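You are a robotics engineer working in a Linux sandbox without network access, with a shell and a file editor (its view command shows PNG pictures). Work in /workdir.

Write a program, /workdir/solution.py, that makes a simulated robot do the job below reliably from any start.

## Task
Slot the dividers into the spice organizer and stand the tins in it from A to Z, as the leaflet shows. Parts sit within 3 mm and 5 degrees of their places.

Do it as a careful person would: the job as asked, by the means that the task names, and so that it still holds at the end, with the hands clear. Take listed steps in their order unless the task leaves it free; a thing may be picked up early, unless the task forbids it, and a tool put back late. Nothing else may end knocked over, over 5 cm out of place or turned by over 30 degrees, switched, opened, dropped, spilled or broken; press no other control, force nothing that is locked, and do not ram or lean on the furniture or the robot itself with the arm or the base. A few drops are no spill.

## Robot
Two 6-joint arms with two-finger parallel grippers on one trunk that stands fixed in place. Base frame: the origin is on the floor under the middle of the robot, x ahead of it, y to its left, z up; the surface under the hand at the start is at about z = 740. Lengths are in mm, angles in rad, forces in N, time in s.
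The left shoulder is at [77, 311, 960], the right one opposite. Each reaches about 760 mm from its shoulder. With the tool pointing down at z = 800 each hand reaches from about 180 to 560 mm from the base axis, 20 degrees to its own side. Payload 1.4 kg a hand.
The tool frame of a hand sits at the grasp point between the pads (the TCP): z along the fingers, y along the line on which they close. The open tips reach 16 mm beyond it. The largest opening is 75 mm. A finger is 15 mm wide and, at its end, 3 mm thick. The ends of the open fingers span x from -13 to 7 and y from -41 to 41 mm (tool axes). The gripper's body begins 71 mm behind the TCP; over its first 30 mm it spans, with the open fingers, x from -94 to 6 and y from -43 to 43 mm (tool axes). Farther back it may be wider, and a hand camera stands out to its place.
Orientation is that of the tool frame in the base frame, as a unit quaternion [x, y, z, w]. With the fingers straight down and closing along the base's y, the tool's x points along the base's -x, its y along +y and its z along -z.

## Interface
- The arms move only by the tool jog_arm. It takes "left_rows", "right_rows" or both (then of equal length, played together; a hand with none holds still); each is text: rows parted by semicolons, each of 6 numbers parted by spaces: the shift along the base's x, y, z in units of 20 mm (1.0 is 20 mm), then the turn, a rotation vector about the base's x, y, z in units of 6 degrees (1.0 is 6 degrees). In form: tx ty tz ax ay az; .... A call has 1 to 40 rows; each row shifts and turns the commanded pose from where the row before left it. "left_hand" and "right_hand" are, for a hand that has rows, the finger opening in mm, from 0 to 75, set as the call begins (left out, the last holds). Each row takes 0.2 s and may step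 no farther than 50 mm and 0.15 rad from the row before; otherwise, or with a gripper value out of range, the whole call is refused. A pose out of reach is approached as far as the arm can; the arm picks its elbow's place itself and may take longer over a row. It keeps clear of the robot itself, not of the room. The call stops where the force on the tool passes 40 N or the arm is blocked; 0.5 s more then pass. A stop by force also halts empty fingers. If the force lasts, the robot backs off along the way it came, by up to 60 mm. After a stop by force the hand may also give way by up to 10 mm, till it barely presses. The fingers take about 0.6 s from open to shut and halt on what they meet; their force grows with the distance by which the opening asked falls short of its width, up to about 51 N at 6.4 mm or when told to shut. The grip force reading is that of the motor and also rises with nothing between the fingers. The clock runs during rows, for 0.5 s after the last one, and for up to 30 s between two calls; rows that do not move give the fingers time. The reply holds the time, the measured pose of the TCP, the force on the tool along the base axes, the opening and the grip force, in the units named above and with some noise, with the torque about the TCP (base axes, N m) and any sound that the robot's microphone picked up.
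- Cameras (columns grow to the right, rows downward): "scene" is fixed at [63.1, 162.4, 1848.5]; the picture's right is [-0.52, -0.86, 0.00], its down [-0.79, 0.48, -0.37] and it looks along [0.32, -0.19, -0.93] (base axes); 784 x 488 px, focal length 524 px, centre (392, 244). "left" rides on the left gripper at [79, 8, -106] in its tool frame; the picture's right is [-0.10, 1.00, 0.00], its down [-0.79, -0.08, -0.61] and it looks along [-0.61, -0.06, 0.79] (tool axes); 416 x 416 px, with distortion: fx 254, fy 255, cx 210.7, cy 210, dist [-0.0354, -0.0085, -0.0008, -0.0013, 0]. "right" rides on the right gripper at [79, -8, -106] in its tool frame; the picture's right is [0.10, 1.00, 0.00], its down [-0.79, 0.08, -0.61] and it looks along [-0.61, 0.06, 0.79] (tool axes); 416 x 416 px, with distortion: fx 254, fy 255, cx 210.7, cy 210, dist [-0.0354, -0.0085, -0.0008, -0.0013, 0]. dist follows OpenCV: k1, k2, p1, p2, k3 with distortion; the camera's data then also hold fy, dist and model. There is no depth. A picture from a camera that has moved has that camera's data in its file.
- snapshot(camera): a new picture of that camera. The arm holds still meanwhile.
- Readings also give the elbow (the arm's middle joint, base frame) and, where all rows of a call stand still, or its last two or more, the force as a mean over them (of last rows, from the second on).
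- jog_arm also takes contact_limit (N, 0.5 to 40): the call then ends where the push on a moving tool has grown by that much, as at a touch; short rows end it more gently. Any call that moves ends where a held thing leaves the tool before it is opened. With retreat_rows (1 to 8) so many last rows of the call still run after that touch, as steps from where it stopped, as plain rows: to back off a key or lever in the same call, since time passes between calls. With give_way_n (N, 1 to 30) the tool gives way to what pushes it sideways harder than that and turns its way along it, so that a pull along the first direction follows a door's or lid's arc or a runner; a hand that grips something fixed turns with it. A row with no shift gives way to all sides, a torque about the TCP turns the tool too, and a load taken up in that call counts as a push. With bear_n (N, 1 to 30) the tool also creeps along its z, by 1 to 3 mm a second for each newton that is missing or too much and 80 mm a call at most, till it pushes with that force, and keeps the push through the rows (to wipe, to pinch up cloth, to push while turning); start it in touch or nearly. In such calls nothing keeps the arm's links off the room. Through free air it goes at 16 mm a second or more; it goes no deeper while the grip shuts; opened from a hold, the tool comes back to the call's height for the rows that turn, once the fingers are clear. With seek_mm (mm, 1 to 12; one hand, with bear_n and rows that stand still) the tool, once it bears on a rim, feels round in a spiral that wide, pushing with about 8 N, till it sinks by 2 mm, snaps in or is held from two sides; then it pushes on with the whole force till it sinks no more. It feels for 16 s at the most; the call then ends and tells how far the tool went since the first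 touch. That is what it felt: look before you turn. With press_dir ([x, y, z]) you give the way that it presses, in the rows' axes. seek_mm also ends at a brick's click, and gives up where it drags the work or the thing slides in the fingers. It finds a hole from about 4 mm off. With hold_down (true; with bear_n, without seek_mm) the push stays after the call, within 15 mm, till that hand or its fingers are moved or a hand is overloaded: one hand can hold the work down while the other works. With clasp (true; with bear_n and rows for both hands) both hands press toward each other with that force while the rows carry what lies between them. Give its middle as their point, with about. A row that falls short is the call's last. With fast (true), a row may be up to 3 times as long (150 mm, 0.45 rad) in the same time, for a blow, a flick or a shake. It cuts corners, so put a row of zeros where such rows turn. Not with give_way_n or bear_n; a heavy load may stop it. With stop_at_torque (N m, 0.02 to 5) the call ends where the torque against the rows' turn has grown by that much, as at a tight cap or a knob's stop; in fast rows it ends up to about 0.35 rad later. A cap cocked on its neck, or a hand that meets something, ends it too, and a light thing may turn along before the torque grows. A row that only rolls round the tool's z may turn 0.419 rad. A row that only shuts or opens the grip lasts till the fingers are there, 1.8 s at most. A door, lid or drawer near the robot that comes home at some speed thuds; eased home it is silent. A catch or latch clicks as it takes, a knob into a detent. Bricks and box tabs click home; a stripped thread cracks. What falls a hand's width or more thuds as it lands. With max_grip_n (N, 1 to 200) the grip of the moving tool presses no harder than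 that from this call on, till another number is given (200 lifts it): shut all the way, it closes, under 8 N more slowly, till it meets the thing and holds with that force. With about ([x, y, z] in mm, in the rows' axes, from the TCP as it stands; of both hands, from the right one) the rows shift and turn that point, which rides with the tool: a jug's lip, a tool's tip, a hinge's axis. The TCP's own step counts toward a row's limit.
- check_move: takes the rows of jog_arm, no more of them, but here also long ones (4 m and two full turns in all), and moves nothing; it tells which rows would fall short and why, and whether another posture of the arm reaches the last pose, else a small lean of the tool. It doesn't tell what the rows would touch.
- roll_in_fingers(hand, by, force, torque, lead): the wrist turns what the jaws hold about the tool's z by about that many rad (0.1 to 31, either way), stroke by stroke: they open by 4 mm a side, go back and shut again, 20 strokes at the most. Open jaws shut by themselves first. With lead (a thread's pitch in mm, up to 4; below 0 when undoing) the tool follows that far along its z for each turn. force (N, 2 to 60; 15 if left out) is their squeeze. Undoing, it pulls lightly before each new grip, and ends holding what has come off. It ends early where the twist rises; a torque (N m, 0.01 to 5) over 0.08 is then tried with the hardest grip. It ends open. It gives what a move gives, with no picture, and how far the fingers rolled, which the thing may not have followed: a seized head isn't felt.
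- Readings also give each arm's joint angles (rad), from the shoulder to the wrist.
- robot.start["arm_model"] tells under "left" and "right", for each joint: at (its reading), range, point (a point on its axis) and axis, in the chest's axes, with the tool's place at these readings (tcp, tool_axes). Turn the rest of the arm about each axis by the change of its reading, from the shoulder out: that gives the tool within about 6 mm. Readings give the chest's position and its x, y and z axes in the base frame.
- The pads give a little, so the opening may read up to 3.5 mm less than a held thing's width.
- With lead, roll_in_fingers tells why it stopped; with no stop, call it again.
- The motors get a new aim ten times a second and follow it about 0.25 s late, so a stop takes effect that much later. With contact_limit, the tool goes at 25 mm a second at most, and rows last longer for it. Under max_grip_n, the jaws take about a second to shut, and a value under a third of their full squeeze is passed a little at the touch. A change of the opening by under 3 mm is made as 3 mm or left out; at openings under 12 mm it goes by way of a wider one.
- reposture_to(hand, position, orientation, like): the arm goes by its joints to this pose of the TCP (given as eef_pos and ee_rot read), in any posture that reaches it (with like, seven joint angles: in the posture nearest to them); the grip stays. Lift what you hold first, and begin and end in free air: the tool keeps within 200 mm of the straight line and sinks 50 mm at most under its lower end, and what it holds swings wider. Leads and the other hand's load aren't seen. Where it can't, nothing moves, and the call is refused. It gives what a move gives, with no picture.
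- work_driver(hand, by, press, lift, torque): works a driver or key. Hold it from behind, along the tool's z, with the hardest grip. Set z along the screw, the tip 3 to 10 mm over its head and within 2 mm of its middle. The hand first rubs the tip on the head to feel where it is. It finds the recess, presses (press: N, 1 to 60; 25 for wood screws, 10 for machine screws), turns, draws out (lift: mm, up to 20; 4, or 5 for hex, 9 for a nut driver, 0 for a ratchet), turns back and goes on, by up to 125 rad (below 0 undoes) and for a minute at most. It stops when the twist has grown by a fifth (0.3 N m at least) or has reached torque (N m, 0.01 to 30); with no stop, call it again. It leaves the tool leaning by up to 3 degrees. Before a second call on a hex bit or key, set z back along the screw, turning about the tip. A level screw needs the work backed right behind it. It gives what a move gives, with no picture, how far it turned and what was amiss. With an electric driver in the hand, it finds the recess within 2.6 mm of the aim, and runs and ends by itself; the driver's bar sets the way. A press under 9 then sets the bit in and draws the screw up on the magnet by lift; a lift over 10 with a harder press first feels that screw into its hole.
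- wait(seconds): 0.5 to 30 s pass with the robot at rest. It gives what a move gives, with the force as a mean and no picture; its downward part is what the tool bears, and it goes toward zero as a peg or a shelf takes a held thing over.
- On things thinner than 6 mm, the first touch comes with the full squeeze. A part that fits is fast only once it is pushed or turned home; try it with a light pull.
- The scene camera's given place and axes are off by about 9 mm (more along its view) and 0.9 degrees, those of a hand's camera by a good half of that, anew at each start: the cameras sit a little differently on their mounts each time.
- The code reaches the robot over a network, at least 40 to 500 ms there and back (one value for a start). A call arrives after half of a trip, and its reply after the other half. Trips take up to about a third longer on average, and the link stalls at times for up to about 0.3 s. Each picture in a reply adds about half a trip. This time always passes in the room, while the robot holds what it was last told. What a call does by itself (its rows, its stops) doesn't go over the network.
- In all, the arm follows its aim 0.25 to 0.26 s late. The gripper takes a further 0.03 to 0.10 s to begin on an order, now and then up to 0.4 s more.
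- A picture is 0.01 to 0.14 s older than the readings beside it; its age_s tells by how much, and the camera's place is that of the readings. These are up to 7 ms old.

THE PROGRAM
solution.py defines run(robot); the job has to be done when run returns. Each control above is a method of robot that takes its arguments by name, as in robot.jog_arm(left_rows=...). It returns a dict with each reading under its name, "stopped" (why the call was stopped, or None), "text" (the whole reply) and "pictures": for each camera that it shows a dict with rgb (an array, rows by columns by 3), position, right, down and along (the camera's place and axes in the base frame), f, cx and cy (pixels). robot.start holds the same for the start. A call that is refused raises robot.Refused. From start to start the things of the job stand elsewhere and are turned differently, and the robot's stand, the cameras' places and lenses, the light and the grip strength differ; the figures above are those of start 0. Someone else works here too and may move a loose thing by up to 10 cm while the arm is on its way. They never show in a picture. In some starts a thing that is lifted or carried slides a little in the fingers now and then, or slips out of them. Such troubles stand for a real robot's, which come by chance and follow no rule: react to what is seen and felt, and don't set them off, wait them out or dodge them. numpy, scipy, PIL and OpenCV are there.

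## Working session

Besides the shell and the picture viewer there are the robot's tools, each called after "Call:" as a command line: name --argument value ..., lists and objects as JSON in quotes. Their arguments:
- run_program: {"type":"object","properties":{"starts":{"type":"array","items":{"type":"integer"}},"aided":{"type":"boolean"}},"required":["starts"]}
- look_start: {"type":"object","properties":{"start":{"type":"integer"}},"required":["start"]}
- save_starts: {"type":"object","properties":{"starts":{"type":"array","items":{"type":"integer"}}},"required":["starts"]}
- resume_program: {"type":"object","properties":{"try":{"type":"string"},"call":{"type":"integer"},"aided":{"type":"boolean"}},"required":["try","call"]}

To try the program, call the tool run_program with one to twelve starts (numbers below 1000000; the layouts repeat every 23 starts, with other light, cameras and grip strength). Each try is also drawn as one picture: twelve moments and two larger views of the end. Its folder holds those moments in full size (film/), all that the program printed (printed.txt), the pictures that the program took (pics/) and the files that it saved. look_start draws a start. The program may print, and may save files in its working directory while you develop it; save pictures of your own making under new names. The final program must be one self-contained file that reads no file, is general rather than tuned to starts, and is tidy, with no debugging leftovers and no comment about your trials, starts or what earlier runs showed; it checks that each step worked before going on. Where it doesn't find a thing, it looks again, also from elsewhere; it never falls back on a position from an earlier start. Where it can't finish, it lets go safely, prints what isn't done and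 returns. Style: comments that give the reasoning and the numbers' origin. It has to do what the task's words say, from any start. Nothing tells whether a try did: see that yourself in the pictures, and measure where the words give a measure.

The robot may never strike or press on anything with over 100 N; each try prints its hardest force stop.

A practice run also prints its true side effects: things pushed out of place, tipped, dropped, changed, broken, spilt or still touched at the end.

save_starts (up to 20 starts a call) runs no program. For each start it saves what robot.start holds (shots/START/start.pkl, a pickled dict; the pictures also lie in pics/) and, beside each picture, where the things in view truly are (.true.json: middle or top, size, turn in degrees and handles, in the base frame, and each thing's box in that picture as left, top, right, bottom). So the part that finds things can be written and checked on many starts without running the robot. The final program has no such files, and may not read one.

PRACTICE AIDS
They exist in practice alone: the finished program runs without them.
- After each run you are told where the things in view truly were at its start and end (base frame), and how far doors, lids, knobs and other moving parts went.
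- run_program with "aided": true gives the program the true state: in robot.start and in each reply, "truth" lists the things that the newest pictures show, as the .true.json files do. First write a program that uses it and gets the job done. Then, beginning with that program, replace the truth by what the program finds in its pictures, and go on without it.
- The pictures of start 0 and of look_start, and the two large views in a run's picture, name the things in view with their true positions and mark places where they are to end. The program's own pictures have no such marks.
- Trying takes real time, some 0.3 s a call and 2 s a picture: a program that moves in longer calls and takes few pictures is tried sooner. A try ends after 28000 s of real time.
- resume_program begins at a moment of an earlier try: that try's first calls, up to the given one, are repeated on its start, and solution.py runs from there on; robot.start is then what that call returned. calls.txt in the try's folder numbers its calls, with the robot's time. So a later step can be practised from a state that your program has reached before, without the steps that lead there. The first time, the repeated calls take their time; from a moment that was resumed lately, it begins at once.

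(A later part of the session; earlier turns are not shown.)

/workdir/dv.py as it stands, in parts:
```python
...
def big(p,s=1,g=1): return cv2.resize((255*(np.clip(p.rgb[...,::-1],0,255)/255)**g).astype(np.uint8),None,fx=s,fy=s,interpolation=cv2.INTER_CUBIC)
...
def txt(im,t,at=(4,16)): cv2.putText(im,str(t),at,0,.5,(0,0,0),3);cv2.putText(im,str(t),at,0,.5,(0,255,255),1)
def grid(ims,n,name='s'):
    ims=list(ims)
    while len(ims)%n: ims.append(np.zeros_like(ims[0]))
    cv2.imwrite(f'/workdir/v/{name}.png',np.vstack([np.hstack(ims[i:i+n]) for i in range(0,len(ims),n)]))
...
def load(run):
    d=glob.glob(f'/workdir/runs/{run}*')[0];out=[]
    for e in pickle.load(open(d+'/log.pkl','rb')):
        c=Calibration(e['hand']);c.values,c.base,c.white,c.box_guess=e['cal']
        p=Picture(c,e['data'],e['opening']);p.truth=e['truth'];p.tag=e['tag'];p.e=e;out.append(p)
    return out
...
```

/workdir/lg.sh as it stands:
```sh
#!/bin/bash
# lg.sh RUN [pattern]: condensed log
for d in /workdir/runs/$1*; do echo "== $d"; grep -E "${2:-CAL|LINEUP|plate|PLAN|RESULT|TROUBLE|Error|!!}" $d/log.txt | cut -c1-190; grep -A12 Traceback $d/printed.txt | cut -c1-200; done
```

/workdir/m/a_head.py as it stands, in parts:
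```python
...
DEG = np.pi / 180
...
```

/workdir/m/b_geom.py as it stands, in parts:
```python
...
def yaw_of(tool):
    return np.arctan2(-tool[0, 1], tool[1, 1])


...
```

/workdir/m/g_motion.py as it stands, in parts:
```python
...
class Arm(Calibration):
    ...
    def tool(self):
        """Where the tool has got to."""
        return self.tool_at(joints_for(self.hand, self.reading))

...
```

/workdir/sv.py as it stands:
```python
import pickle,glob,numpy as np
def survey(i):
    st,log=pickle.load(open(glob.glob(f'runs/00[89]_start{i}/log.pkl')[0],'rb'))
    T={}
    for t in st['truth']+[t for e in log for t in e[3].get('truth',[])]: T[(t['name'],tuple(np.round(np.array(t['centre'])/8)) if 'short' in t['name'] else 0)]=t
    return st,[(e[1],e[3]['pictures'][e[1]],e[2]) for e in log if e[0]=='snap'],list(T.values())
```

Call:
run_program --starts '[0,3,7]' --aided true

```text
start 0: the program ran to its end; ended at 687 s after 358 calls; force stops 0; side effects: spices chili is still touched; picture: runs/032_start0/film.png
truly, at the start (base frame, mm): spice organizer middle [408.0, -143.0, 764.0], turned 99.0 degrees; short divider middle [307.0, -440.0, 764.0], turned -90.0 degrees; short divider middle [343.0, -440.0, 764.0], turned -90.0 degrees; short divider middle [379.0, -440.0, 764.0], turned -90.0 degrees; short divider middle [415.0, -440.0, 764.0], turned -90.0 degrees; short divider middle [451.0, -440.0, 764.0], turned -90.0 degrees; long divider middle [449.0, -548.0, 764.0], turned 0.0 degrees; anise tin middle [682.0, 105.0, 775.0], turned 100.0 degrees; basil tin middle [567.0, 232.0, 779.0], turned -173.0 degrees; chili tin middle [563.0, -414.0, 779.0], turned 144.0 degrees; dill tin middle [417.0, 188.0, 779.0], turned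 39.0 degrees; fennel tin middle [564.0, -478.0, 779.0], turned -171.0 degrees; ginger tin middle [312.0, 164.0, 779.0], turned -142.0 degrees; mace tin middle [572.0, -181.0, 775.0], turned -56.0 degrees; nutmeg tin middle [584.0, -336.0, 775.0], turned 97.0 degrees; oregano tin middle [566.0, 397.0, 775.0], turned 159.0 degrees
truly, at the end (base frame, mm): spice organizer middle [408.0, -143.0, 764.0], turned 98.0 degrees; short divider middle [392.0, -34.0, 769.0], turned 9.0 degrees; short divider middle [400.0, -89.0, 769.0], turned 8.0 degrees; short divider middle [408.0, -143.0, 769.0], turned 9.0 degrees; short divider middle [417.0, -198.0, 769.0], turned 8.0 degrees; short divider middle [425.0, -252.0, 769.0], turned 9.0 degrees; long divider middle [408.0, -144.0, 769.0], turned 98.0 degrees; anise tin middle [397.0, -289.0, 784.0], turned 92.0 degrees; basil tin middle [393.0, -228.0, 784.0], turned 170.0 degrees; chili tin middle [562.0, -414.0, 791.0], turned 144.0 degrees; dill tin middle [417.0, 188.0, 779.0], turned 39.0 degrees; fennel tin middle [564.0, -478.0, 779.0], turned -171.0 degrees; ginger tin middle [312.0, 164.0, 779.0], turned -142.0 degrees; mace tin middle [572.0, -181.0, 775.0], turned -56.0 degrees; nutmeg tin middle [584.0, -336.0, 775.0], turned 97.0 degrees; oregano tin middle [566.0, 397.0, 775.0], turned 159.0 degrees
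the organizer is not where it was; looking again
the right arm cannot reach; looking again

start 3: the program ran to its end; ended at 304 s after 134 calls; force stops 0; side effects: spices short1 is still touched; picture: runs/032_start3/film.png
truly, at the start (base frame, mm): spice organizer middle [541.0, -37.0, 764.0], turned -98.0 degrees; short divider middle [367.0, -325.0, 764.0], turned -92.0 degrees; short divider middle [403.0, -326.0, 764.0], turned -92.0 degrees; short divider middle [439.0, -327.0, 764.0], turned -92.0 degrees; short divider middle [475.0, -328.0, 764.0], turned -92.0 degrees; short divider middle [511.0, -329.0, 764.0], turned -92.0 degrees; long divider middle [506.0, -437.0, 764.0], turned -2.0 degrees; anise tin middle [644.0, 466.0, 775.0], turned 39.0 degrees; basil tin middle [358.0, -20.0, 775.0], turned 49.0 degrees; chili tin middle [691.0, -177.0, 775.0], turned -25.0 degrees; dill tin middle [512.0, 290.0, 779.0], turned -67.0 degrees; fennel tin middle [590.0, -309.0, 779.0], turned -4.0 degrees; ginger tin middle [392.0, 56.0, 775.0], turned 174.0 degrees; mace tin middle [591.0, 310.0, 779.0], turned -76.0 degrees; nutmeg tin middle [509.0, -549.0, 775.0], turned 87.0 degrees; oregano tin middle [403.0, 344.0, 779.0], turned 125.0 degrees
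truly, at the end (base frame, mm): spice organizer middle [541.0, -37.0, 764.0], turned -98.0 degrees; short divider middle [557.0, 72.0, 769.0], turned 173.0 degrees; short divider middle [401.0, -325.0, 860.0], turned -92.0 degrees; short divider middle [439.0, -327.0, 764.0], turned -92.0 degrees; short divider middle [475.0, -328.0, 764.0], turned -92.0 degrees; short divider middle [511.0, -329.0, 764.0], turned -92.0 degrees; long divider middle [506.0, -437.0, 764.0], turned -2.0 degrees; anise tin middle [644.0, 466.0, 775.0], turned 39.0 degrees; basil tin middle [358.0, -20.0, 775.0], turned 49.0 degrees; chili tin middle [691.0, -177.0, 775.0], turned -25.0 degrees; dill tin middle [512.0, 290.0, 779.0], turned -67.0 degrees; fennel tin middle [589.0, -309.0, 779.0], turned -4.0 degrees; ginger tin middle [392.0, 56.0, 775.0], turned 174.0 degrees; mace tin middle [591.0, 310.0, 779.0], turned -76.0 degrees; nutmeg tin middle [509.0, -549.0, 775.0], turned 87.0 degrees; oregano tin middle [403.0, 344.0, 779.0], turned 125.0 degrees
there is no free way for the right arm; looking again
there is no free way for the right arm; looking again
there is no free way for the right arm; looking again
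there is no free way for the right arm; looking again
there is no free way for the right arm; looking again
there is no free way for the right arm; looking again
there is no free way for the right arm; looking again
there is no free way for the right arm; looking again
there is no free way for the right arm; looking again
there is no free way for the right arm; looking again

start 7: the program ran to its end; ended at 1844 s after 788 calls; force stops 0; side effects: none; picture: runs/032_start7/film.png
truly, at the start (base frame, mm): spice organizer middle [459.0, -194.0, 764.0], turned -91.0 degrees; short divider middle [267.0, -504.0, 764.0], turned -88.0 degrees; short divider middle [303.0, -503.0, 764.0], turned -88.0 degrees; short divider middle [339.0, -502.0, 764.0], turned -88.0 degrees; short divider middle [375.0, -501.0, 764.0], turned -88.0 degrees; short divider middle [411.0, -499.0, 764.0], turned -88.0 degrees; long divider middle [412.0, -607.0, 764.0], turned 2.0 degrees; anise tin middle [346.0, -64.0, 775.0], turned -178.0 degrees; basil tin middle [271.0, -56.0, 775.0], turned 83.0 degrees; chili tin middle [275.0, -358.0, 775.0], turned -121.0 degrees; dill tin middle [428.0, 184.0, 779.0], turned 0.0 degrees; fennel tin middle [475.0, -440.0, 779.0], turned -56.0 degrees; ginger tin middle [449.0, 332.0, 775.0], turned 24.0 degrees; mace tin middle [305.0, -165.0, 775.0], turned 137.0 degrees; nutmeg tin middle [249.0, -293.0, 775.0], turned 87.0 degrees; oregano tin middle [235.0, -132.0, 775.0], turned 25.0 degrees
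truly, at the end (base frame, mm): spice organizer middle [459.0, -194.0, 764.0], turned -91.0 degrees; short divider middle [462.0, -84.0, 769.0], turned -1.0 degrees; short divider middle [461.0, -139.0, 769.0], turned -2.0 degrees; short divider middle [459.0, -194.0, 769.0], turned -2.0 degrees; short divider middle [458.0, -249.0, 769.0], turned -1.0 degrees; short divider middle [456.0, -304.0, 769.0], turned -1.0 degrees; long divider middle [459.0, -194.0, 769.0], turned 89.0 degrees; anise tin middle [489.0, -58.0, 784.0], turned -157.0 degrees; basil tin middle [488.0, -113.0, 784.0], turned 95.0 degrees; chili tin middle [488.0, -170.0, 784.0], turned -25.0 degrees; dill tin middle [487.0, -223.0, 784.0], turned -116.0 degrees; fennel tin middle [510.0, -540.0, 764.0], turned 14.0 degrees; ginger tin middle [449.0, 332.0, 775.0], turned 24.0 degrees; mace tin middle [305.0, -165.0, 775.0], turned 137.0 degrees; nutmeg tin middle [249.0, -293.0, 775.0], turned 87.0 degrees; oregano tin middle [235.0, -132.0, 775.0], turned 25.0 degrees
the chili tin is not where it was; looking again
the fennel tin is not where it was; looking again
the fennel tin is nowhere to be seen; looking again
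the fennel tin is nowhere to be seen; looking again
the fennel tin is nowhere to be seen; looking again
the fennel tin is not where it was; looking again
the fennel tin is not where it was; looking again
the fennel tin is not where it was; looking again
the fennel tin is nowhere to be seen; looking again
the fennel tin is nowhere to be seen; looking again
the fennel tin is not where it was; looking again
```

```bash
cd /workdir; ./lg.sh 032_start0 'PLAN|RESULT|TROUBLE|!!|contact|down' | tail -32; tail -30 runs/032_start0/log.txt | cut -c1-200
```

```text
PLAN short divider right lean 5 x 0.0 cost 0.7 True [ 422.53 -438.74]
RESULT short divider 0 True
PLAN short divider right lean 5 x 0.0 cost 0.7 True [ 457.92 -436.78]
RESULT short divider 0 True
PLAN long divider right lean 10 x -22.0 cost 4.0 True [ 456.35 -547.73]
RESULT long divider 0 False
RESULT long divider 1 False
RESULT long divider 2 False
RESULT long divider 3 True
PLAN anise tin left lean 55 x 0.0 cost 4.0 True [683.48 107.21]
  down 5 [ 1.89 -2.2   4.32] [-3.3   0.75 -0.6   0.07  0.46  0.15]
  contact [2.14 0.62]
  down 1 [ 0.05 -1.14  3.41] [-1.09  1.23  2.46  0.24  0.36 -0.36]
  contact None
RESULT anise tin [-1.24 -1.24]
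PLAN basil tin left lean 45 x 0.0 cost 2.9 True [571.86 236.42]
!! stop 309 stopped in row 16 (left hand): the arm was blocked; the commanded pose is now the measured one
  down 3 [ 28.4  -32.53  45.4 ] [-54.33  13.49  44.17   3.72  11.99   1.27]
TROUBLE the organizer is not where it was
PLAN basil tin left lean 50 x 0.0 cost 3.3 True [570.3  234.67]
  down 1 [ 5.55 -1.21 11.12] [-6.95 -3.59 10.24 -1.28  1.76  1.1 ]
  contact None
RESULT basil tin [-0.84 -3.41]
PLAN basil tin right lean 0 x 0.0 cost 2.3 True [ 400.72 -229.42]
  down 5 [0.78 0.17 4.67] [-0.48  0.31 -0.33 -0.11 -0.13 -0.15]
  contact [ 0.65 -0.38]
RESULT basil tin [ 0.77 -0.42]
PLAN chili tin right lean 15 x 0.0 cost 2.2 True [ 568.77 -412.47]
!! at call 357 z [ 568.24 -409.74  815.23] the right arm cannot reach | None | []
TROUBLE the right arm cannot reach
!! at call 358 z [ 568.24 -409.74  815.23] the right arm cannot reach | None | []
TROUBLE FINAL the right arm cannot reach
   fit Partly 128 0.17 9 [-1.83  1.24  0.01 -0.   -0.   -0.  ]
  contact None
   fit BoxShape 129 0.43 134 [ 0.27 -1.26  0.62  0.37  0.04  0.24]
   fit Partly 129 0.4 28 [-3.   -1.82  0.23  0.   -0.    0.  ]
RESULT basil tin [-0.84 -3.41]
PLAN basil tin right lean 0 x 0.0 cost 2.3 True [ 400.72 -229.42]
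  SEEN basil tin [ 405.48 -223.72  742.03] vote 0.17 other 0.0 7
   fit NearTinShape 130 0.58 58 [ 4.06  1.4   2.17 -0.13 -0.03  0.  ]
   fit NearTinShape 131 0.45 43 [ 0.05  0.03 -0.19 -0.04 -0.18  0.  ]
  at grasp [-0.95 -0.45  0.69  0.23 -0.12  0.37]
   fit NearTinShape 132 0.75 54 [-0.36  0.16 -0.67  0.06 -0.77  0.  ]
   fit BoxShape 132 0.68 413 [ 2.1  -2.21  0.29  0.43  0.04  0.03]
  down 5 [0.78 0.17 4.67] [-0.48  0.31 -0.33 -0.11 -0.13 -0.15]
   fit BoxShape 133 0.67 347 [ 0.12 -0.08 -0.7   0.54 -0.08 -0.1 ]
   fit Partly 133 0.61 33 [-0.7  -0.29  0.06 -0.   -0.    0.  ]
  contact [ 0.65 -0.38]
   fit BoxShape 134 0.67 447 [ 0.07  0.16  0.6   0.5  -0.02 -0.03]
   fit Partly 134 0.52 46 [-0.8  -0.35  0.13 -0.   -0.    0.  ]
RESULT basil tin [ 0.77 -0.42]
CHECKPOINT 350 chili tin pic 135 t 672
PLAN chili tin right lean 15 x 0.0 cost 2.2 True [ 568.77 -412.47]
  SEEN nutmeg tin [ 589.96 -335.27  739.74] vote 0.83 other 0.13 8
  SEEN chili tin [ 571.08 -413.42  741.92] vote 0.71 other 0.0 2
   fit NearTinShape 135 0.53 53 [-0.17  0.03 -0.32  0.07 -0.01 -0.  ]
   fit NearTinShape 136 0.58 59 [ 0.62  0.26 -0.88  0.41 -0.08 -0.  ]
  at grasp [-1.77 -0.3   0.66 -0.09  0.04  0.04]
!! at call 357 z [ 568.24 -409.74  815.23] the right arm cannot reach | None | []
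TROUBLE the right arm cannot reach
!! at call 358 z [ 568.24 -409.74  815.23] the right arm cannot reach | None | []
TROUBLE FINAL the right arm cannot reach
```

View /workdir/runs/032_start0/film.png

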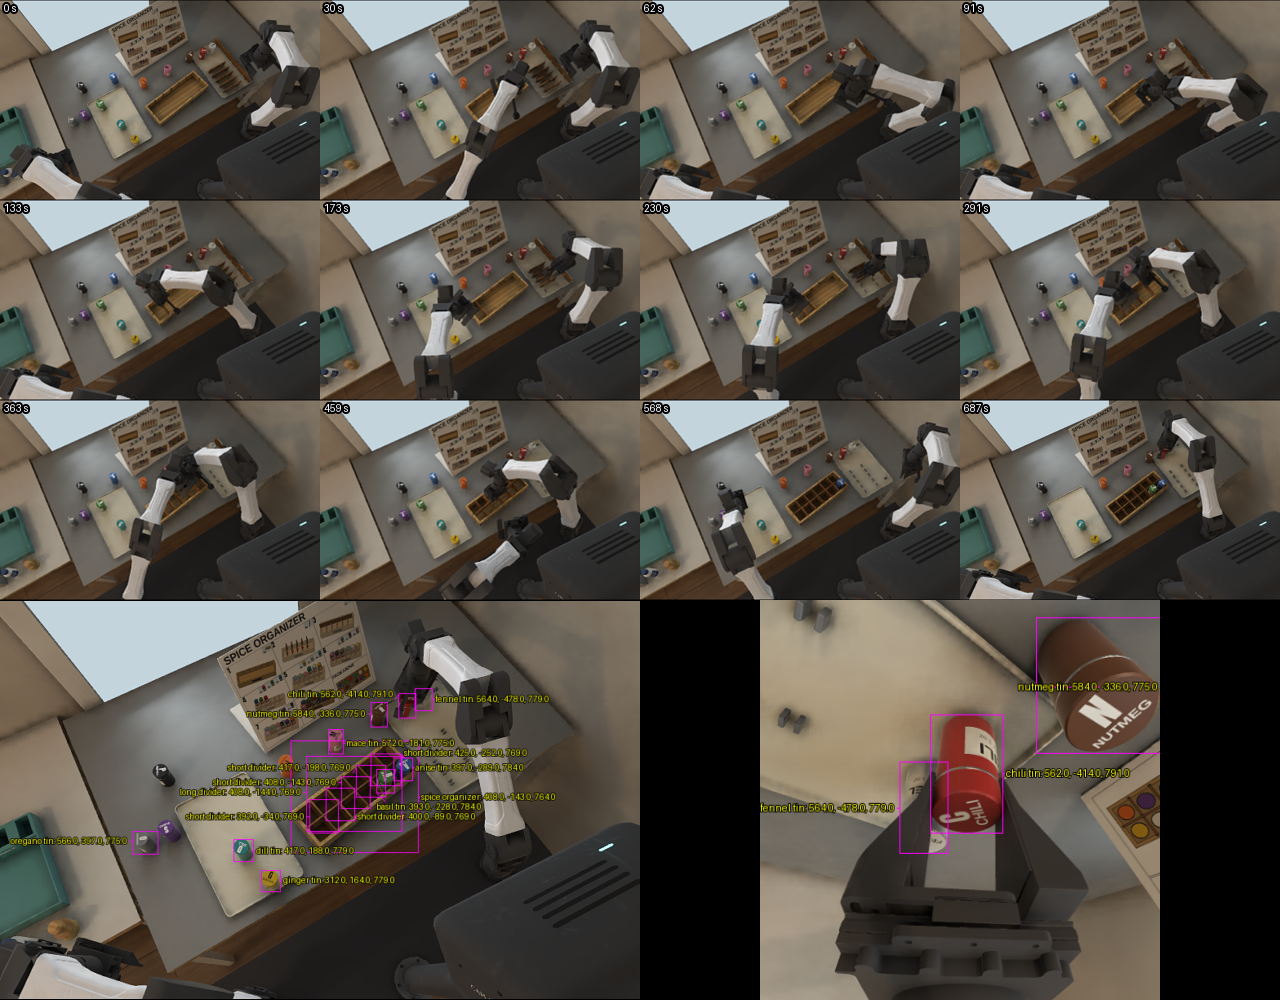

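```bash
cd /workdir && grep -E "^#(30[0-9]|31[0-9]) " runs/032_start0/moves.txt | cut -c1-260; echo; tail -22 runs/032_start3/log.txt | cut -c1-160; tail -5 runs/032_start3/moves.txt | cut -c1-200; ./lg.sh 032_start7 'PLAN|RESULT|TROUBLE|!!|contact|down|CHECK' | cut -c1-150
```

```text
#301 566 l take 0  lag [ 0.4 -0.1  0.4] 0.2 F [-0.6 -0.4  1. ] w 38.8  
#302 568 l take 5 T lag [-0.8  0.8 -2.7] 0.5 F [ 0.7 -0.2 -3.4] w 38.8  
#303 571 l rise 7  lag [-0.5  0.2 -2.8] 0.4 F [ 2.8  0.2 -1.5] w 38.6  
#304 577 l travel 24  lag [-0.3  2.2  1.9] 0.3 F [-1.9  4.2 -0.9] w 38.6  
#306 579 l stand_in 2  lag [-0.2  0.8 -2.9] 0.7 F [ 0.8  1.1 -0.2] w 38.6  
#307 581 l stand_in 8  lag [ 26.7 -23.6  46.5] 11.2 F [ 0.1  1.6 13.2] w 38.6  
#308 588 l stand_in 31  lag [ 30.  -28.1  38.4] 12.5 F [ 4.9  0.1 22. ] w 38.6  
#309 592 l touch_down 30 T lag [ 39.6 -38.   53. ] 16.6 F [-2.3  3.5  4.5] w 38.6 stopped in row 16 (left hand): the arm was blocked; the commanded pose is now the measured one stops so far: 1 | stopped in row 16 (left hand): the arm was blocked; the commanded
#311 602 l touch_down 39 T lag [ 28.8 -32.7  46.2] 12.7 F [ 4.9 -0.3 14.9] w 38.6  stops so far: 1
#313 605 l rise 8  lag [-11.4   9.7 -21.5] 5.6 F [ 2.4 -4.   0.2] w 38.6  stops so far: 1
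#314 606 r rise 1  lag [-0.  -0.2  0.2] 0.2 F [-0.7  0.3  0.4] w 14.4  stops so far: 1
#315 610 l travel 12  lag [ 0.4 -0.4  1.2] 0.3 F [ 1.9 -2.9 -0.4] w 38.4  stops so far: 1
#317 613 l travel 11  lag [-2.5  0.9 -1.2] 0.7 F [-1.1  2.1 -0.3] w 38.4  stops so far: 1
#319 615 l stand_in 2  lag [ 1.1  1.  -1.3] 0.1 F [ 0.5 -2.  -0.6] w 38.4  stops so far: 1

   filled 0.8827133178710938
  at grasp [-0.75  0.13 -0.74 -0.28  0.07 -0.25]
TROUBLE there is no free way for the right arm
PLAN short divider right lean 30 x 0.0 cost 1.9 True [ 409.93 -326.19]
TROUBLE there is no free way for the right arm
PLAN short divider right lean 30 x 0.0 cost 1.9 True [ 409.93 -326.19]
TROUBLE there is no free way for the right arm
PLAN short divider right lean 30 x 0.0 cost 1.9 True [ 409.93 -326.19]
TROUBLE there is no free way for the right arm
PLAN short divider right lean 30 x 0.0 cost 1.9 True [ 409.93 -326.19]
TROUBLE there is no free way for the right arm
PLAN short divider right lean 30 x 0.0 cost 1.9 True [ 409.93 -326.19]
TROUBLE there is no free way for the right arm
PLAN short divider right lean 30 x 0.0 cost 1.9 True [ 409.93 -326.19]
TROUBLE there is no free way for the right arm
PLAN short divider right lean 30 x 0.0 cost 1.9 True [ 409.93 -326.19]
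TROUBLE there is no free way for the right arm
PLAN short divider right lean 30 x 0.0 cost 1.9 True [ 409.93 -326.19]
TROUBLE there is no free way for the right arm
PLAN short divider right lean 30 x 0.0 cost 1.9 True [ 409.93 -326.19]
TROUBLE there is no free way for the right arm
TROUBLE FINAL the short divider could not be brought to its place
#130 299 r rise 1  lag [-0.  0. -0.] 0.0 F [0.1 0.7 0.1] w 4.3  
#131 300 l rise 1  lag [-0. -0.  0.] 0.0 F [ 1.6 -0.5  0. ] w 14.3  
#132 302 r rise 1  lag [-0.   0.1 -0. ] 0.0 F [-0.5  0.5 -0.2] w 4.3  
#133 303 l rise 1  lag [-0. -0.  0.] 0.0 F [1.  0.3 0. ] w 14.3  
#134 304 r rise 1  lag [-0.  0. -0.] 0.0 F [-0.2 -0.7 -0.2] w 4.3  
== /workdir/runs/032_start7
CHECKPOINT 50 short divider pic 24 t 129
PLAN short divider right lean 10 x 0.0 cost 0.6 True [ 264.72 -506.24]
RESULT short divider 0 False
RESULT short divider 1 True
CHECKPOINT 90 short divider pic 42 t 225
PLAN short divider right lean 10 x 0.0 cost 0.6 True [ 301.19 -504.79]
RESULT short divider 0 True
CHECKPOINT 120 short divider pic 54 t 285
PLAN short divider right lean 5 x 0.0 cost 0.6 True [ 337.43 -504.67]
RESULT short divider 0 True
CHECKPOINT 150 short divider pic 66 t 344
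PLAN short divider right lean 5 x 0.0 cost 0.6 True [ 373.53 -504.45]
RESULT short divider 0 True
CHECKPOINT 180 short divider pic 78 t 403
PLAN short divider right lean 5 x 0.0 cost 0.6 True [ 409.08 -502.15]
RESULT short divider 0 True
CHECKPOINT 210 long divider pic 90 t 462
PLAN long divider right lean 10 x -22.0 cost 4.0 True [ 409.34 -611.83]
RESULT long divider 0 True
CHECKPOINT 243 anise tin pic 102 t 542
PLAN anise tin right lean 15 x 0.0 cost 1.7 True [346.86 -65.34]
  down 5 [-0.26  0.54  3.99] [ 0.08 -0.57 -1.04  0.01 -0.22 -0.04]
  contact [ 1.49 -0.33]
  down 5 [-0.09 -1.04  3.79] [ 0.64  0.42 -1.2  -0.26  0.12 -0.22]
  contact [ 0.46 -0.9 ]
RESULT anise tin [ 0.55 -0.17]
CHECKPOINT 271 basil tin pic 108 t 597
PLAN basil tin right lean 10 x 0.0 cost 1.7 True [271.78 -56.67]
  down 5 [ 0.12 -0.5   3.96] [ 0.36  0.27 -1.03 -0.05  0.01  0.1 ]
  contact [ 1.29 -0.43]
  down 5 [-0.25 -0.02  4.06] [-0.01 -0.06 -0.92  0.14  0.17 -0.17]
  contact [0.91 0.03]
RESULT basil tin [ 0.59 -0.33]
CHECKPOINT 298 chili tin pic 114 t 644
PLAN chili tin right lean 10 x 0.0 cost 1.7 True [ 273.05 -359.25]
TROUBLE the chili tin is not where it was
PLAN chili tin right lean 10 x 0.0 cost 1.7 True [ 273.74 -360.09]
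  down 5 [ 0.25 -0.31  3.59] [ 0.38  0.48 -1.41  0.12 -0.19  0.18]
  contact [ 1.19 -1.22]
  down 5 [0.77 0.56 3.34] [-0.89  0.28 -1.65 -0.05  0.02 -0.06]
  contact [-0.14 -0.15]
RESULT chili tin [2.06 0.65]
CHECKPOINT 338 dill tin pic 125 t 726
PLAN dill tin right lean 35 x 0.0 cost 2.3 True [428.22 186.29]
  down 3 [2.54 1.32 3.4 ] [-3.26  0.86  0.47  0.12  0.5   0.32]
  contact [-1.47  3.85]
  down 3 [ 2.94 -0.16  3.48] [-3.13  2.73  0.61  0.56  1.05 -0.15]
  contact [0.54 2.86]
  down 3 [2.05 0.82 3.68] [-2.27  1.01  0.71  0.22  0.22  0.14]
  contact [-0.04  0.69]
RESULT dill tin [ 0.99 -2.71]
PLAN dill tin right lean 5 x 0.0 cost 2.9 True [ 482.4  -224.91]
  down 5 [1.45 1.32 4.34] [-0.09 -2.17 -0.65 -0.17  0.07  0.27]
  contact [2.07 1.46]
  down 5 [-1.13 -0.67  4.2 ] [ 0.45  1.17 -0.82 -0.11 -0.13 -0.09]
  contact [ 0.29 -2.46]
  down 5 [-0.09 -0.06  4.48] [-0.39  0.03 -0.49 -0.08  0.38 -0.1 ]
  contact [0.96 0.72]
RESULT dill tin [0.11 0.04]
CHECKPOINT 403 fennel tin pic 140 t 844
PLAN fennel tin right lean 5 x 0.0 cost 1.5 True [ 474.45 -443.62]
TROUBLE the fennel tin is not where it was
TROUBLE the fennel tin is nowhere to be seen
TROUBLE the fennel tin is nowhere to be seen
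TROUBLE the fennel tin is nowhere to be seen
PLAN fennel tin right lean 35 x 0.0 cost 3.3 True [249.65 267.02]
TROUBLE the fennel tin is not where it was
PLAN fennel tin right lean 35 x 0.0 cost 3.3 True [249.67 267.18]
TROUBLE the fennel tin is not where it was
PLAN fennel tin right lean 35 x 0.0 cost 3.0 True [242.05 263.66]
TROUBLE the fennel tin is not where it was
TROUBLE the fennel tin is nowhere to be seen
TROUBLE the fennel tin is nowhere to be seen
PLAN fennel tin right lean 30 x 0.0 cost 3.0 True [251.32 264.75]
TROUBLE the fennel tin is not where it was
TROUBLE FINAL the fennel tin could not be brought to its place
```

```bash
cd /workdir && cat dv.py; cat t44.py; cat x8.py
```

```text
import os;os.environ['OPENBLAS_NUM_THREADS']='1'
import glob,pickle,sys,time
for f in sorted(glob.glob('/workdir/m/[a-y]_*.py')): exec(compile(open(f).read(),f,'exec'))
np.set_printoptions(precision=2,suppress=True,linewidth=190)
cv2.setNumThreads(1)
from sv import survey
def big(p,s=1,g=1): return cv2.resize((255*(np.clip(p.rgb[...,::-1],0,255)/255)**g).astype(np.uint8),None,fx=s,fy=s,interpolation=cv2.INTER_CUBIC)
def dots(im,uv,s=1,col=(0,255,0),r=10):
    for u in np.reshape(uv,(-1,2)):
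        if abs(u).max()<3000: cv2.circle(im,(int((u[0]+.5)*s*16-8),int((u[1]+.5)*s*16-8)),r,col,-1,cv2.LINE_AA,4)
def show(im,p,T,shape,s=1,col=(0,255,0),r=10): dots(im,p.project(apply(T,shape.edges(inverse(T)[:3,3])[:,0])),s,col,r)
def txt(im,t,at=(4,16)): cv2.putText(im,str(t),at,0,.5,(0,0,0),3);cv2.putText(im,str(t),at,0,.5,(0,255,255),1)
def grid(ims,n,name='s'):
    ims=list(ims)
    while len(ims)%n: ims.append(np.zeros_like(ims[0]))
    cv2.imwrite(f'/workdir/v/{name}.png',np.vstack([np.hstack(ims[i:i+n]) for i in range(0,len(ims),n)]))
def tw(T): return to_twist(T)*[1,1,1,57.3,57.3,57.3]
def tpose(t): return pose(t['centre'][0],t['centre'][1],t['foot_top_z'][0])@turn('z',t['yaw']*DEG)
def calibrated(i):
    st,V,T=survey(i);C=pickle.load(open('/workdir/cal.pkl','rb'))[i];A={};P={}
    for h in C:
        c=A[h]=Calibration(h);c.values,c.base,c.white,c.box_guess=C[h]
        P[h]=[Picture(c,p,r[h+'_gripper_width']) for cam,p,r in V if cam==h]
    return A,P,T
def load(run):
    d=glob.glob(f'/workdir/runs/{run}*')[0];out=[]
    for e in pickle.load(open(d+'/log.pkl','rb')):
        c=Calibration(e['hand']);c.values,c.base,c.white,c.box_guess=e['cal']
        p=Picture(c,e['data'],e['opening']);p.truth=e['truth'];p.tag=e['tag'];p.e=e;out.append(p)
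    return out
def checkpoint(*a): pass
SAID=[]
def say(*a): SAID.append(a)
class TinStub: half=np.array([20.,20.]);height=70.;rounding=20.
def shape_of(n): return LONG_SHAPE if 'long' in n else SHORT_SHAPE if 'short' in n else TinStub
def world(i):
    T=survey(23+i)[2];bench=Bench();bench.box=tpose(T[0])
    bench.parts=[Part(t['name'],shape_of(t['name']),tpose(t)) for t in T[1:]]
    A={h:Calibration(h) for h in SIDE}
    for a in A.values(): a.bench=bench
    return bench,A
def tpl(): pass

class R0:
    start={h+'_ee_rot':[0,1,0,0] for h in SIDE}|{h+'_eef_pos':[260,460*SIDE[h],970] for h in SIDE}|{h+'_gripper_width':75 for h in SIDE}
def bench_at(p):
    arms,b=set_up(R0);b.box,b.leaflet=p.e['box'],p.e['leaflet']
    for q,v in zip(b.parts,p.e['parts']): q.pose,q.lost,q.home=v
    return b
def final_cal(P,n=None):
    """give the survey pictures their arm's final calibration"""
    for h in SIDE:
        last=[p for p in P if p.e['hand']==h and p.e['leaflet'] is not None][0].arm
        for p in P[:n]:
            if p.e['hand']==h: p.arm=last;p.develop()
def said():
    for s in SAID:
        if s[0]!='   fit': print(*s)
    SAID.clear()
from dv import *
P=load(sys.argv[1]);ims=[]
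for k in eval(sys.argv[2]):
    p=P[k];s=2;im=big(p,s,g=.8);e=p.e;b=bench_at(p)
    show(im,p,inverse(p.camera)@b.box,box_shape(b),s,(255,255,0),8)
    if e['part']:
        h=P[k+1].e['held'];show(im,p,inverse(p.camera)@p.tool@h,b.parts[e['part']].shape,s,r=16)
    txt(im,f'{k} {p.tag}');ims.append(im[:620])
grid(ims,2)
def main(robot):
    robot.n=N0
    arms,bench=restore(robot,glob.glob(f'/workdir/runs/{RUN}*/cp{N0}.pkl')[0])
    assemble(arms,bench)
    for a in arms: a.park()
import glob
```

```bash
cd /workdir && grep -n "" runs/032_start0/log.txt | sed -n '/PLAN anise/,/RESULT basil/p' | cut -c1-170
```

```text
355:PLAN anise tin left lean 55 x 0.0 cost 4.0 True [683.48 107.21]
356:  SEEN anise tin [678.12 110.66 741.51] vote 0.35 other 0.01 6
357:   fit NearTinShape 115 0.42 39 [-8.61 -0.89 -4.64 -0.09 -0.2   0.  ]
358:   fit NearTinShape 116 0.55 45 [-1.08  0.7  -1.76 -0.01  0.13 -0.  ]
359:  at grasp [ 0.54 -2.81  4.18 -0.09  0.06 -0.04]
360:   fit NearTinShape 117 0.52 33 [ 2.29  0.39  0.42  0.29 -2.95 -0.  ]
361:   fit BoxShape 117 0.55 105 [-2.49  0.69  0.11  0.39  0.01  0.2 ]
362:  down 5 [ 1.89 -2.2   4.32] [-3.3   0.75 -0.6   0.07  0.46  0.15]
363:   fit BoxShape 118 0.21 54 [-2.08  1.01 -0.72  0.13  0.04  0.  ]
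364:   fit Partly 118 0.5 15 [ 1.95 -1.07 -0.07  0.    0.01 -0.  ]
365:  contact [2.14 0.62]
366:  down 1 [ 0.05 -1.14  3.41] [-1.09  1.23  2.46  0.24  0.36 -0.36]
367:   fit BoxShape 119 0.22 55 [-0.89  1.01 -0.07  0.22  0.12 -0.1 ]
368:   fit Partly 119 0.2 6 [-0.72 -0.33 -0.04 -0.   -0.    0.  ]
369:  contact None
370:   fit BoxShape 120 0.5 105 [-0.44  1.99  1.21  0.51 -0.09  0.05]
371:   fit Partly 120 0.37 26 [-1.75  0.    0.17  0.01 -0.    0.  ]
372:RESULT anise tin [-1.24 -1.24]
373:CHECKPOINT 293 basil tin pic 121 t 551
374:PLAN basil tin left lean 45 x 0.0 cost 2.9 True [571.86 236.42]
375:  SEEN basil tin [570.82 235.94 742.32] vote 0.79 other 0.02 1
376:   fit NearTinShape 122 0.48 49 [-0.33 -0.12  0.9  -0.13 -0.28  0.  ]
377:   fit NearTinShape 123 0.4 39 [ 0.51  1.48 -0.27 -0.04 -0.14 -0.  ]
378:  at grasp [-0.19 -1.09 -0.2   0.2  -0.16  0.09]
379:   fit NearTinShape 124 0.36 21 [ 9.75 -0.47  0.03 -0.17 -4.35 -0.  ]
380:   fit BoxShape 124 0.51 161 [-0.41  0.88  0.27  0.43 -0.02  0.01]
381:!! stop 309 stopped in row 16 (left hand): the arm was blocked; the commanded pose is now the measured one
382:  down 3 [ 28.4  -32.53  45.4 ] [-54.33  13.49  44.17   3.72  11.99   1.27]
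383:   fit BoxShape 125 0.03 9 [-4.93  0.41  4.86 -0.08  0.08 -0.28]
384:TROUBLE the organizer is not where it was
385:   fit BoxShape 126 0.53 249 [ 1.02  2.35  0.52  0.22 -0.11 -1.28]
386:PLAN basil tin left lean 50 x 0.0 cost 3.3 True [570.3  234.67]
387:   fit NearTinShape 127 0.33 20 [ 1.26 -0.42  0.47 -0.23 -1.32 -0.  ]
388:   fit BoxShape 127 0.46 138 [-1.52  3.05  0.57  0.42  0.01  0.12]
389:  down 1 [ 5.55 -1.21 11.12] [-6.95 -3.59 10.24 -1.28  1.76  1.1 ]
390:   fit BoxShape 128 0.32 93 [ 2.93 -1.68 -6.75  0.69 -0.63  0.24]
391:   fit Partly 128 0.17 9 [-1.83  1.24  0.01 -0.   -0.   -0.  ]
392:  contact None
393:   fit BoxShape 129 0.43 134 [ 0.27 -1.26  0.62  0.37  0.04  0.24]
394:   fit Partly 129 0.4 28 [-3.   -1.82  0.23  0.   -0.    0.  ]
395:RESULT basil tin [-0.84 -3.41]
```

```bash
cd /workdir && python3 t44.py 032_start0 '(117,118,124,128)'
```

```text
(no output)
```

View /workdir/v/s.png

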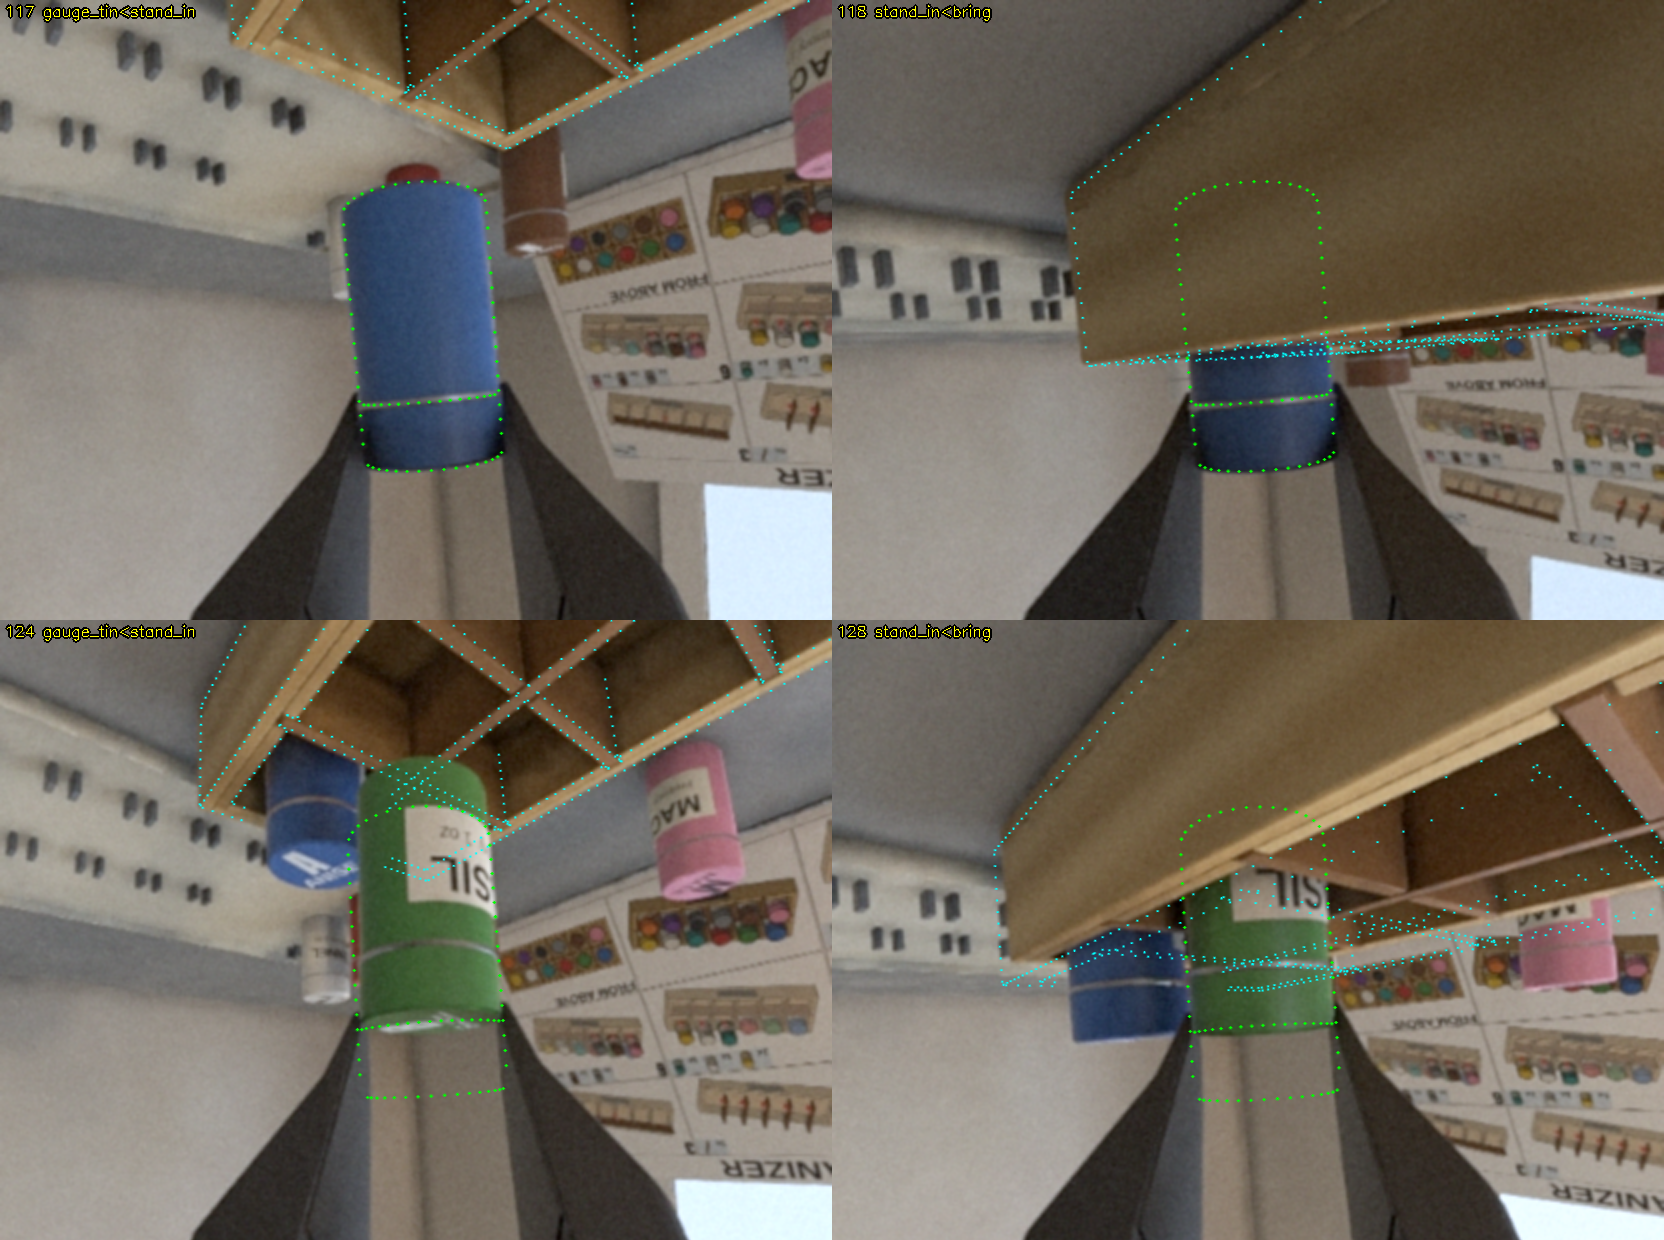

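```bash
cd /workdir && cat > t50.py <<'E'
from dv import *
P=load(sys.argv[1]);last={}
for k,p in enumerate(P):
    for t in p.truth or []:
        if 'short' in t['name']: continue
        v=np.array(t['centre'],float)
        if t['name'] in last and np.abs(v-last[t['name']][0]).max()>float(sys.argv[2]) and (len(sys.argv)<4 or any(n in t['name'] for n in sys.argv[3:])): print(k,p.e['hand'][0],p.tag,t['name'],last[t['name']],v,t['foot_top_z'])
        last[t['name']]=(v,k)
E
python3 t50.py 032_start7 0.5 fennel chili dill organizer| cut -c1-170
```

```text
42 r take<bring fennel tin (array([ 475., -440.,  779.]), 41) [ 511. -540.  764.] [742.0, 786.0]
80 r gauge<thread fennel tin (array([ 511., -540.,  764.]), 79) [ 510. -540.  764.] [742.0, 786.0]
121 r gauge_tin<stand_in chili tin (array([ 275., -358.,  775.]), 120) [ 485. -175.  872.] [836.0, 907.0]
122 r stand_in<bring chili tin (array([ 485., -175.,  872.]), 121) [ 485. -171.  785.] [749.0, 821.0]
123 r stand_in<bring chili tin (array([ 485., -171.,  785.]), 122) [ 487. -169.  785.] [749.0, 821.0]
124 r stand_in<bring chili tin (array([ 487., -169.,  785.]), 123) [ 488. -170.  784.] [749.0, 819.0]
128 r gauge_tin<stand_in dill tin (array([428., 184., 779.]), 127) [ 484. -220.  873.] [837.0, 909.0]
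129 r stand_in<bring dill tin (array([ 484., -220.,  873.]), 128) [ 489. -223.  784.] [749.0, 820.0]
130 r stand_in<bring dill tin (array([ 489., -223.,  784.]), 129) [ 486. -225.  784.] [749.0, 820.0]
131 r stand_in<bring dill tin (array([ 486., -225.,  784.]), 130) [ 483. -225.  784.] [749.0, 820.0]
132 r stand_in<bring dill tin (array([ 483., -225.,  784.]), 131) [ 482. -224.  784.] [749.0, 819.0]
135 r gauge_tin<stand_in dill tin (array([ 482., -224.,  784.]), 134) [ 486. -221.  875.] [840.0, 910.0]
136 r stand_in<bring dill tin (array([ 486., -221.,  875.]), 135) [ 487. -224.  784.] [749.0, 819.0]
137 r stand_in<bring dill tin (array([ 487., -224.,  784.]), 136) [ 483. -222.  784.] [749.0, 819.0]
138 r stand_in<bring dill tin (array([ 483., -222.,  784.]), 137) [ 486. -223.  784.] [749.0, 820.0]
139 r stand_in<bring dill tin (array([ 486., -223.,  784.]), 138) [ 487. -223.  784.] [749.0, 819.0]
```

```bash
cd /workdir && grep -E "^#(8[5-9]|9[0-3]) " runs/032_start7/moves.txt | cut -c1-260; cat > t51.py <<'E'
from dv import *
P=load(sys.argv[1]);ims=[]
for k in eval(sys.argv[2]):
    p=P[k];im=big(p,1,g=.8);txt(im,f'{k} {p.e["hand"]} {p.tag}');ims.append(im);print(k,p.tool[:3,3],round(yaw_of(p.tool)/DEG),round(np.arccos(-p.tool[2,2])/DEG))
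grid(ims,int(sys.argv[3]) if len(sys.argv)>3 else 3)
E
python3 t51.py 032_start7 '(24,25,40,41,42,43)'
```

```text
#85 218 r push_home 6 T lag [ 0.8 -0.1  4.2] 0.2 F [-0.8 -0.9  3.3] w 4.3  
#88 220 r let_go 2  lag [ 0.3 -0.3  1.7] 0.3 F [-1.8  0.1 -0.7] w 4.3  
#89 222 r let_go 0  lag [1.  0.3 0.3] 0.2 F [-2.4 -1.5  0.4] w 14.5  
#90 225 r rise 7  lag [ 1.6  0.1 -0.3] 0.1 F [ 1.4  0.5 -1.1] w 14.5  
#91 232 r travel 23  lag [-2.   1.5  0.4] 0.3 F [ 1.8 -1.2 -0.2] w 20.5  
#93 234 r take 4  lag [ 2.  -3.2 -0.2] 0.4 F [0.2 0.6 1. ] w 20.5  
24 [ 264.53 -499.88  854.45] -88 10
25 [ 264.52 -503.25  773.48] -88 10
40 [461.15 -84.99 775.12] -2 8
41 [454.72  30.05 911.91] -91 37
42 [ 299.05 -500.    855.37] -88 10
43 [ 299.66 -502.07  774.15] -89 10
```

View /workdir/v/s.png

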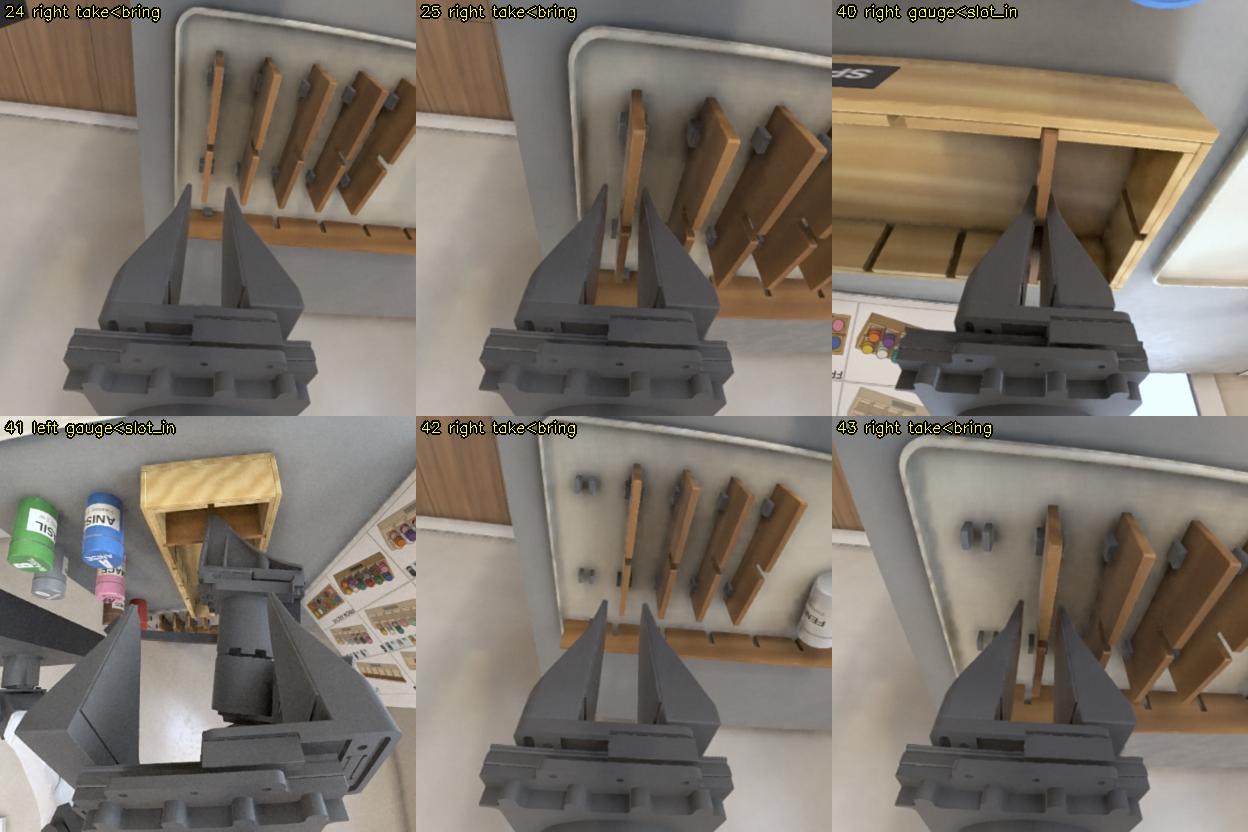

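```bash
cd /workdir && grep -E "^ *(9[01])[ :.]" runs/032_start7/calls.txt | cut -c1-1800; ls runs/032_start7 runs/032_start7/film | head -60 | tr '\n' ' '
```

```text
90 225.2 s jog_arm
91 231.5 s jog_arm
runs/032_start7: calls.txt cp120.pkl cp150.pkl cp180.pkl cp210.pkl cp243.pkl cp271.pkl cp298.pkl cp338.pkl cp403.pkl cp50.pkl cp90.pkl film film.png log.pkl log.txt moves.txt pics printed.txt solution.py  runs/032_start7/film: 00_0s.png 01_50s.png 02_129s.png 03_205s.png 04_291s.png 05_414s.png 06_644s.png 07_887s.png 08_1100s.png 09_1292s.png 10_1604s.png 11_1844s.png 
```

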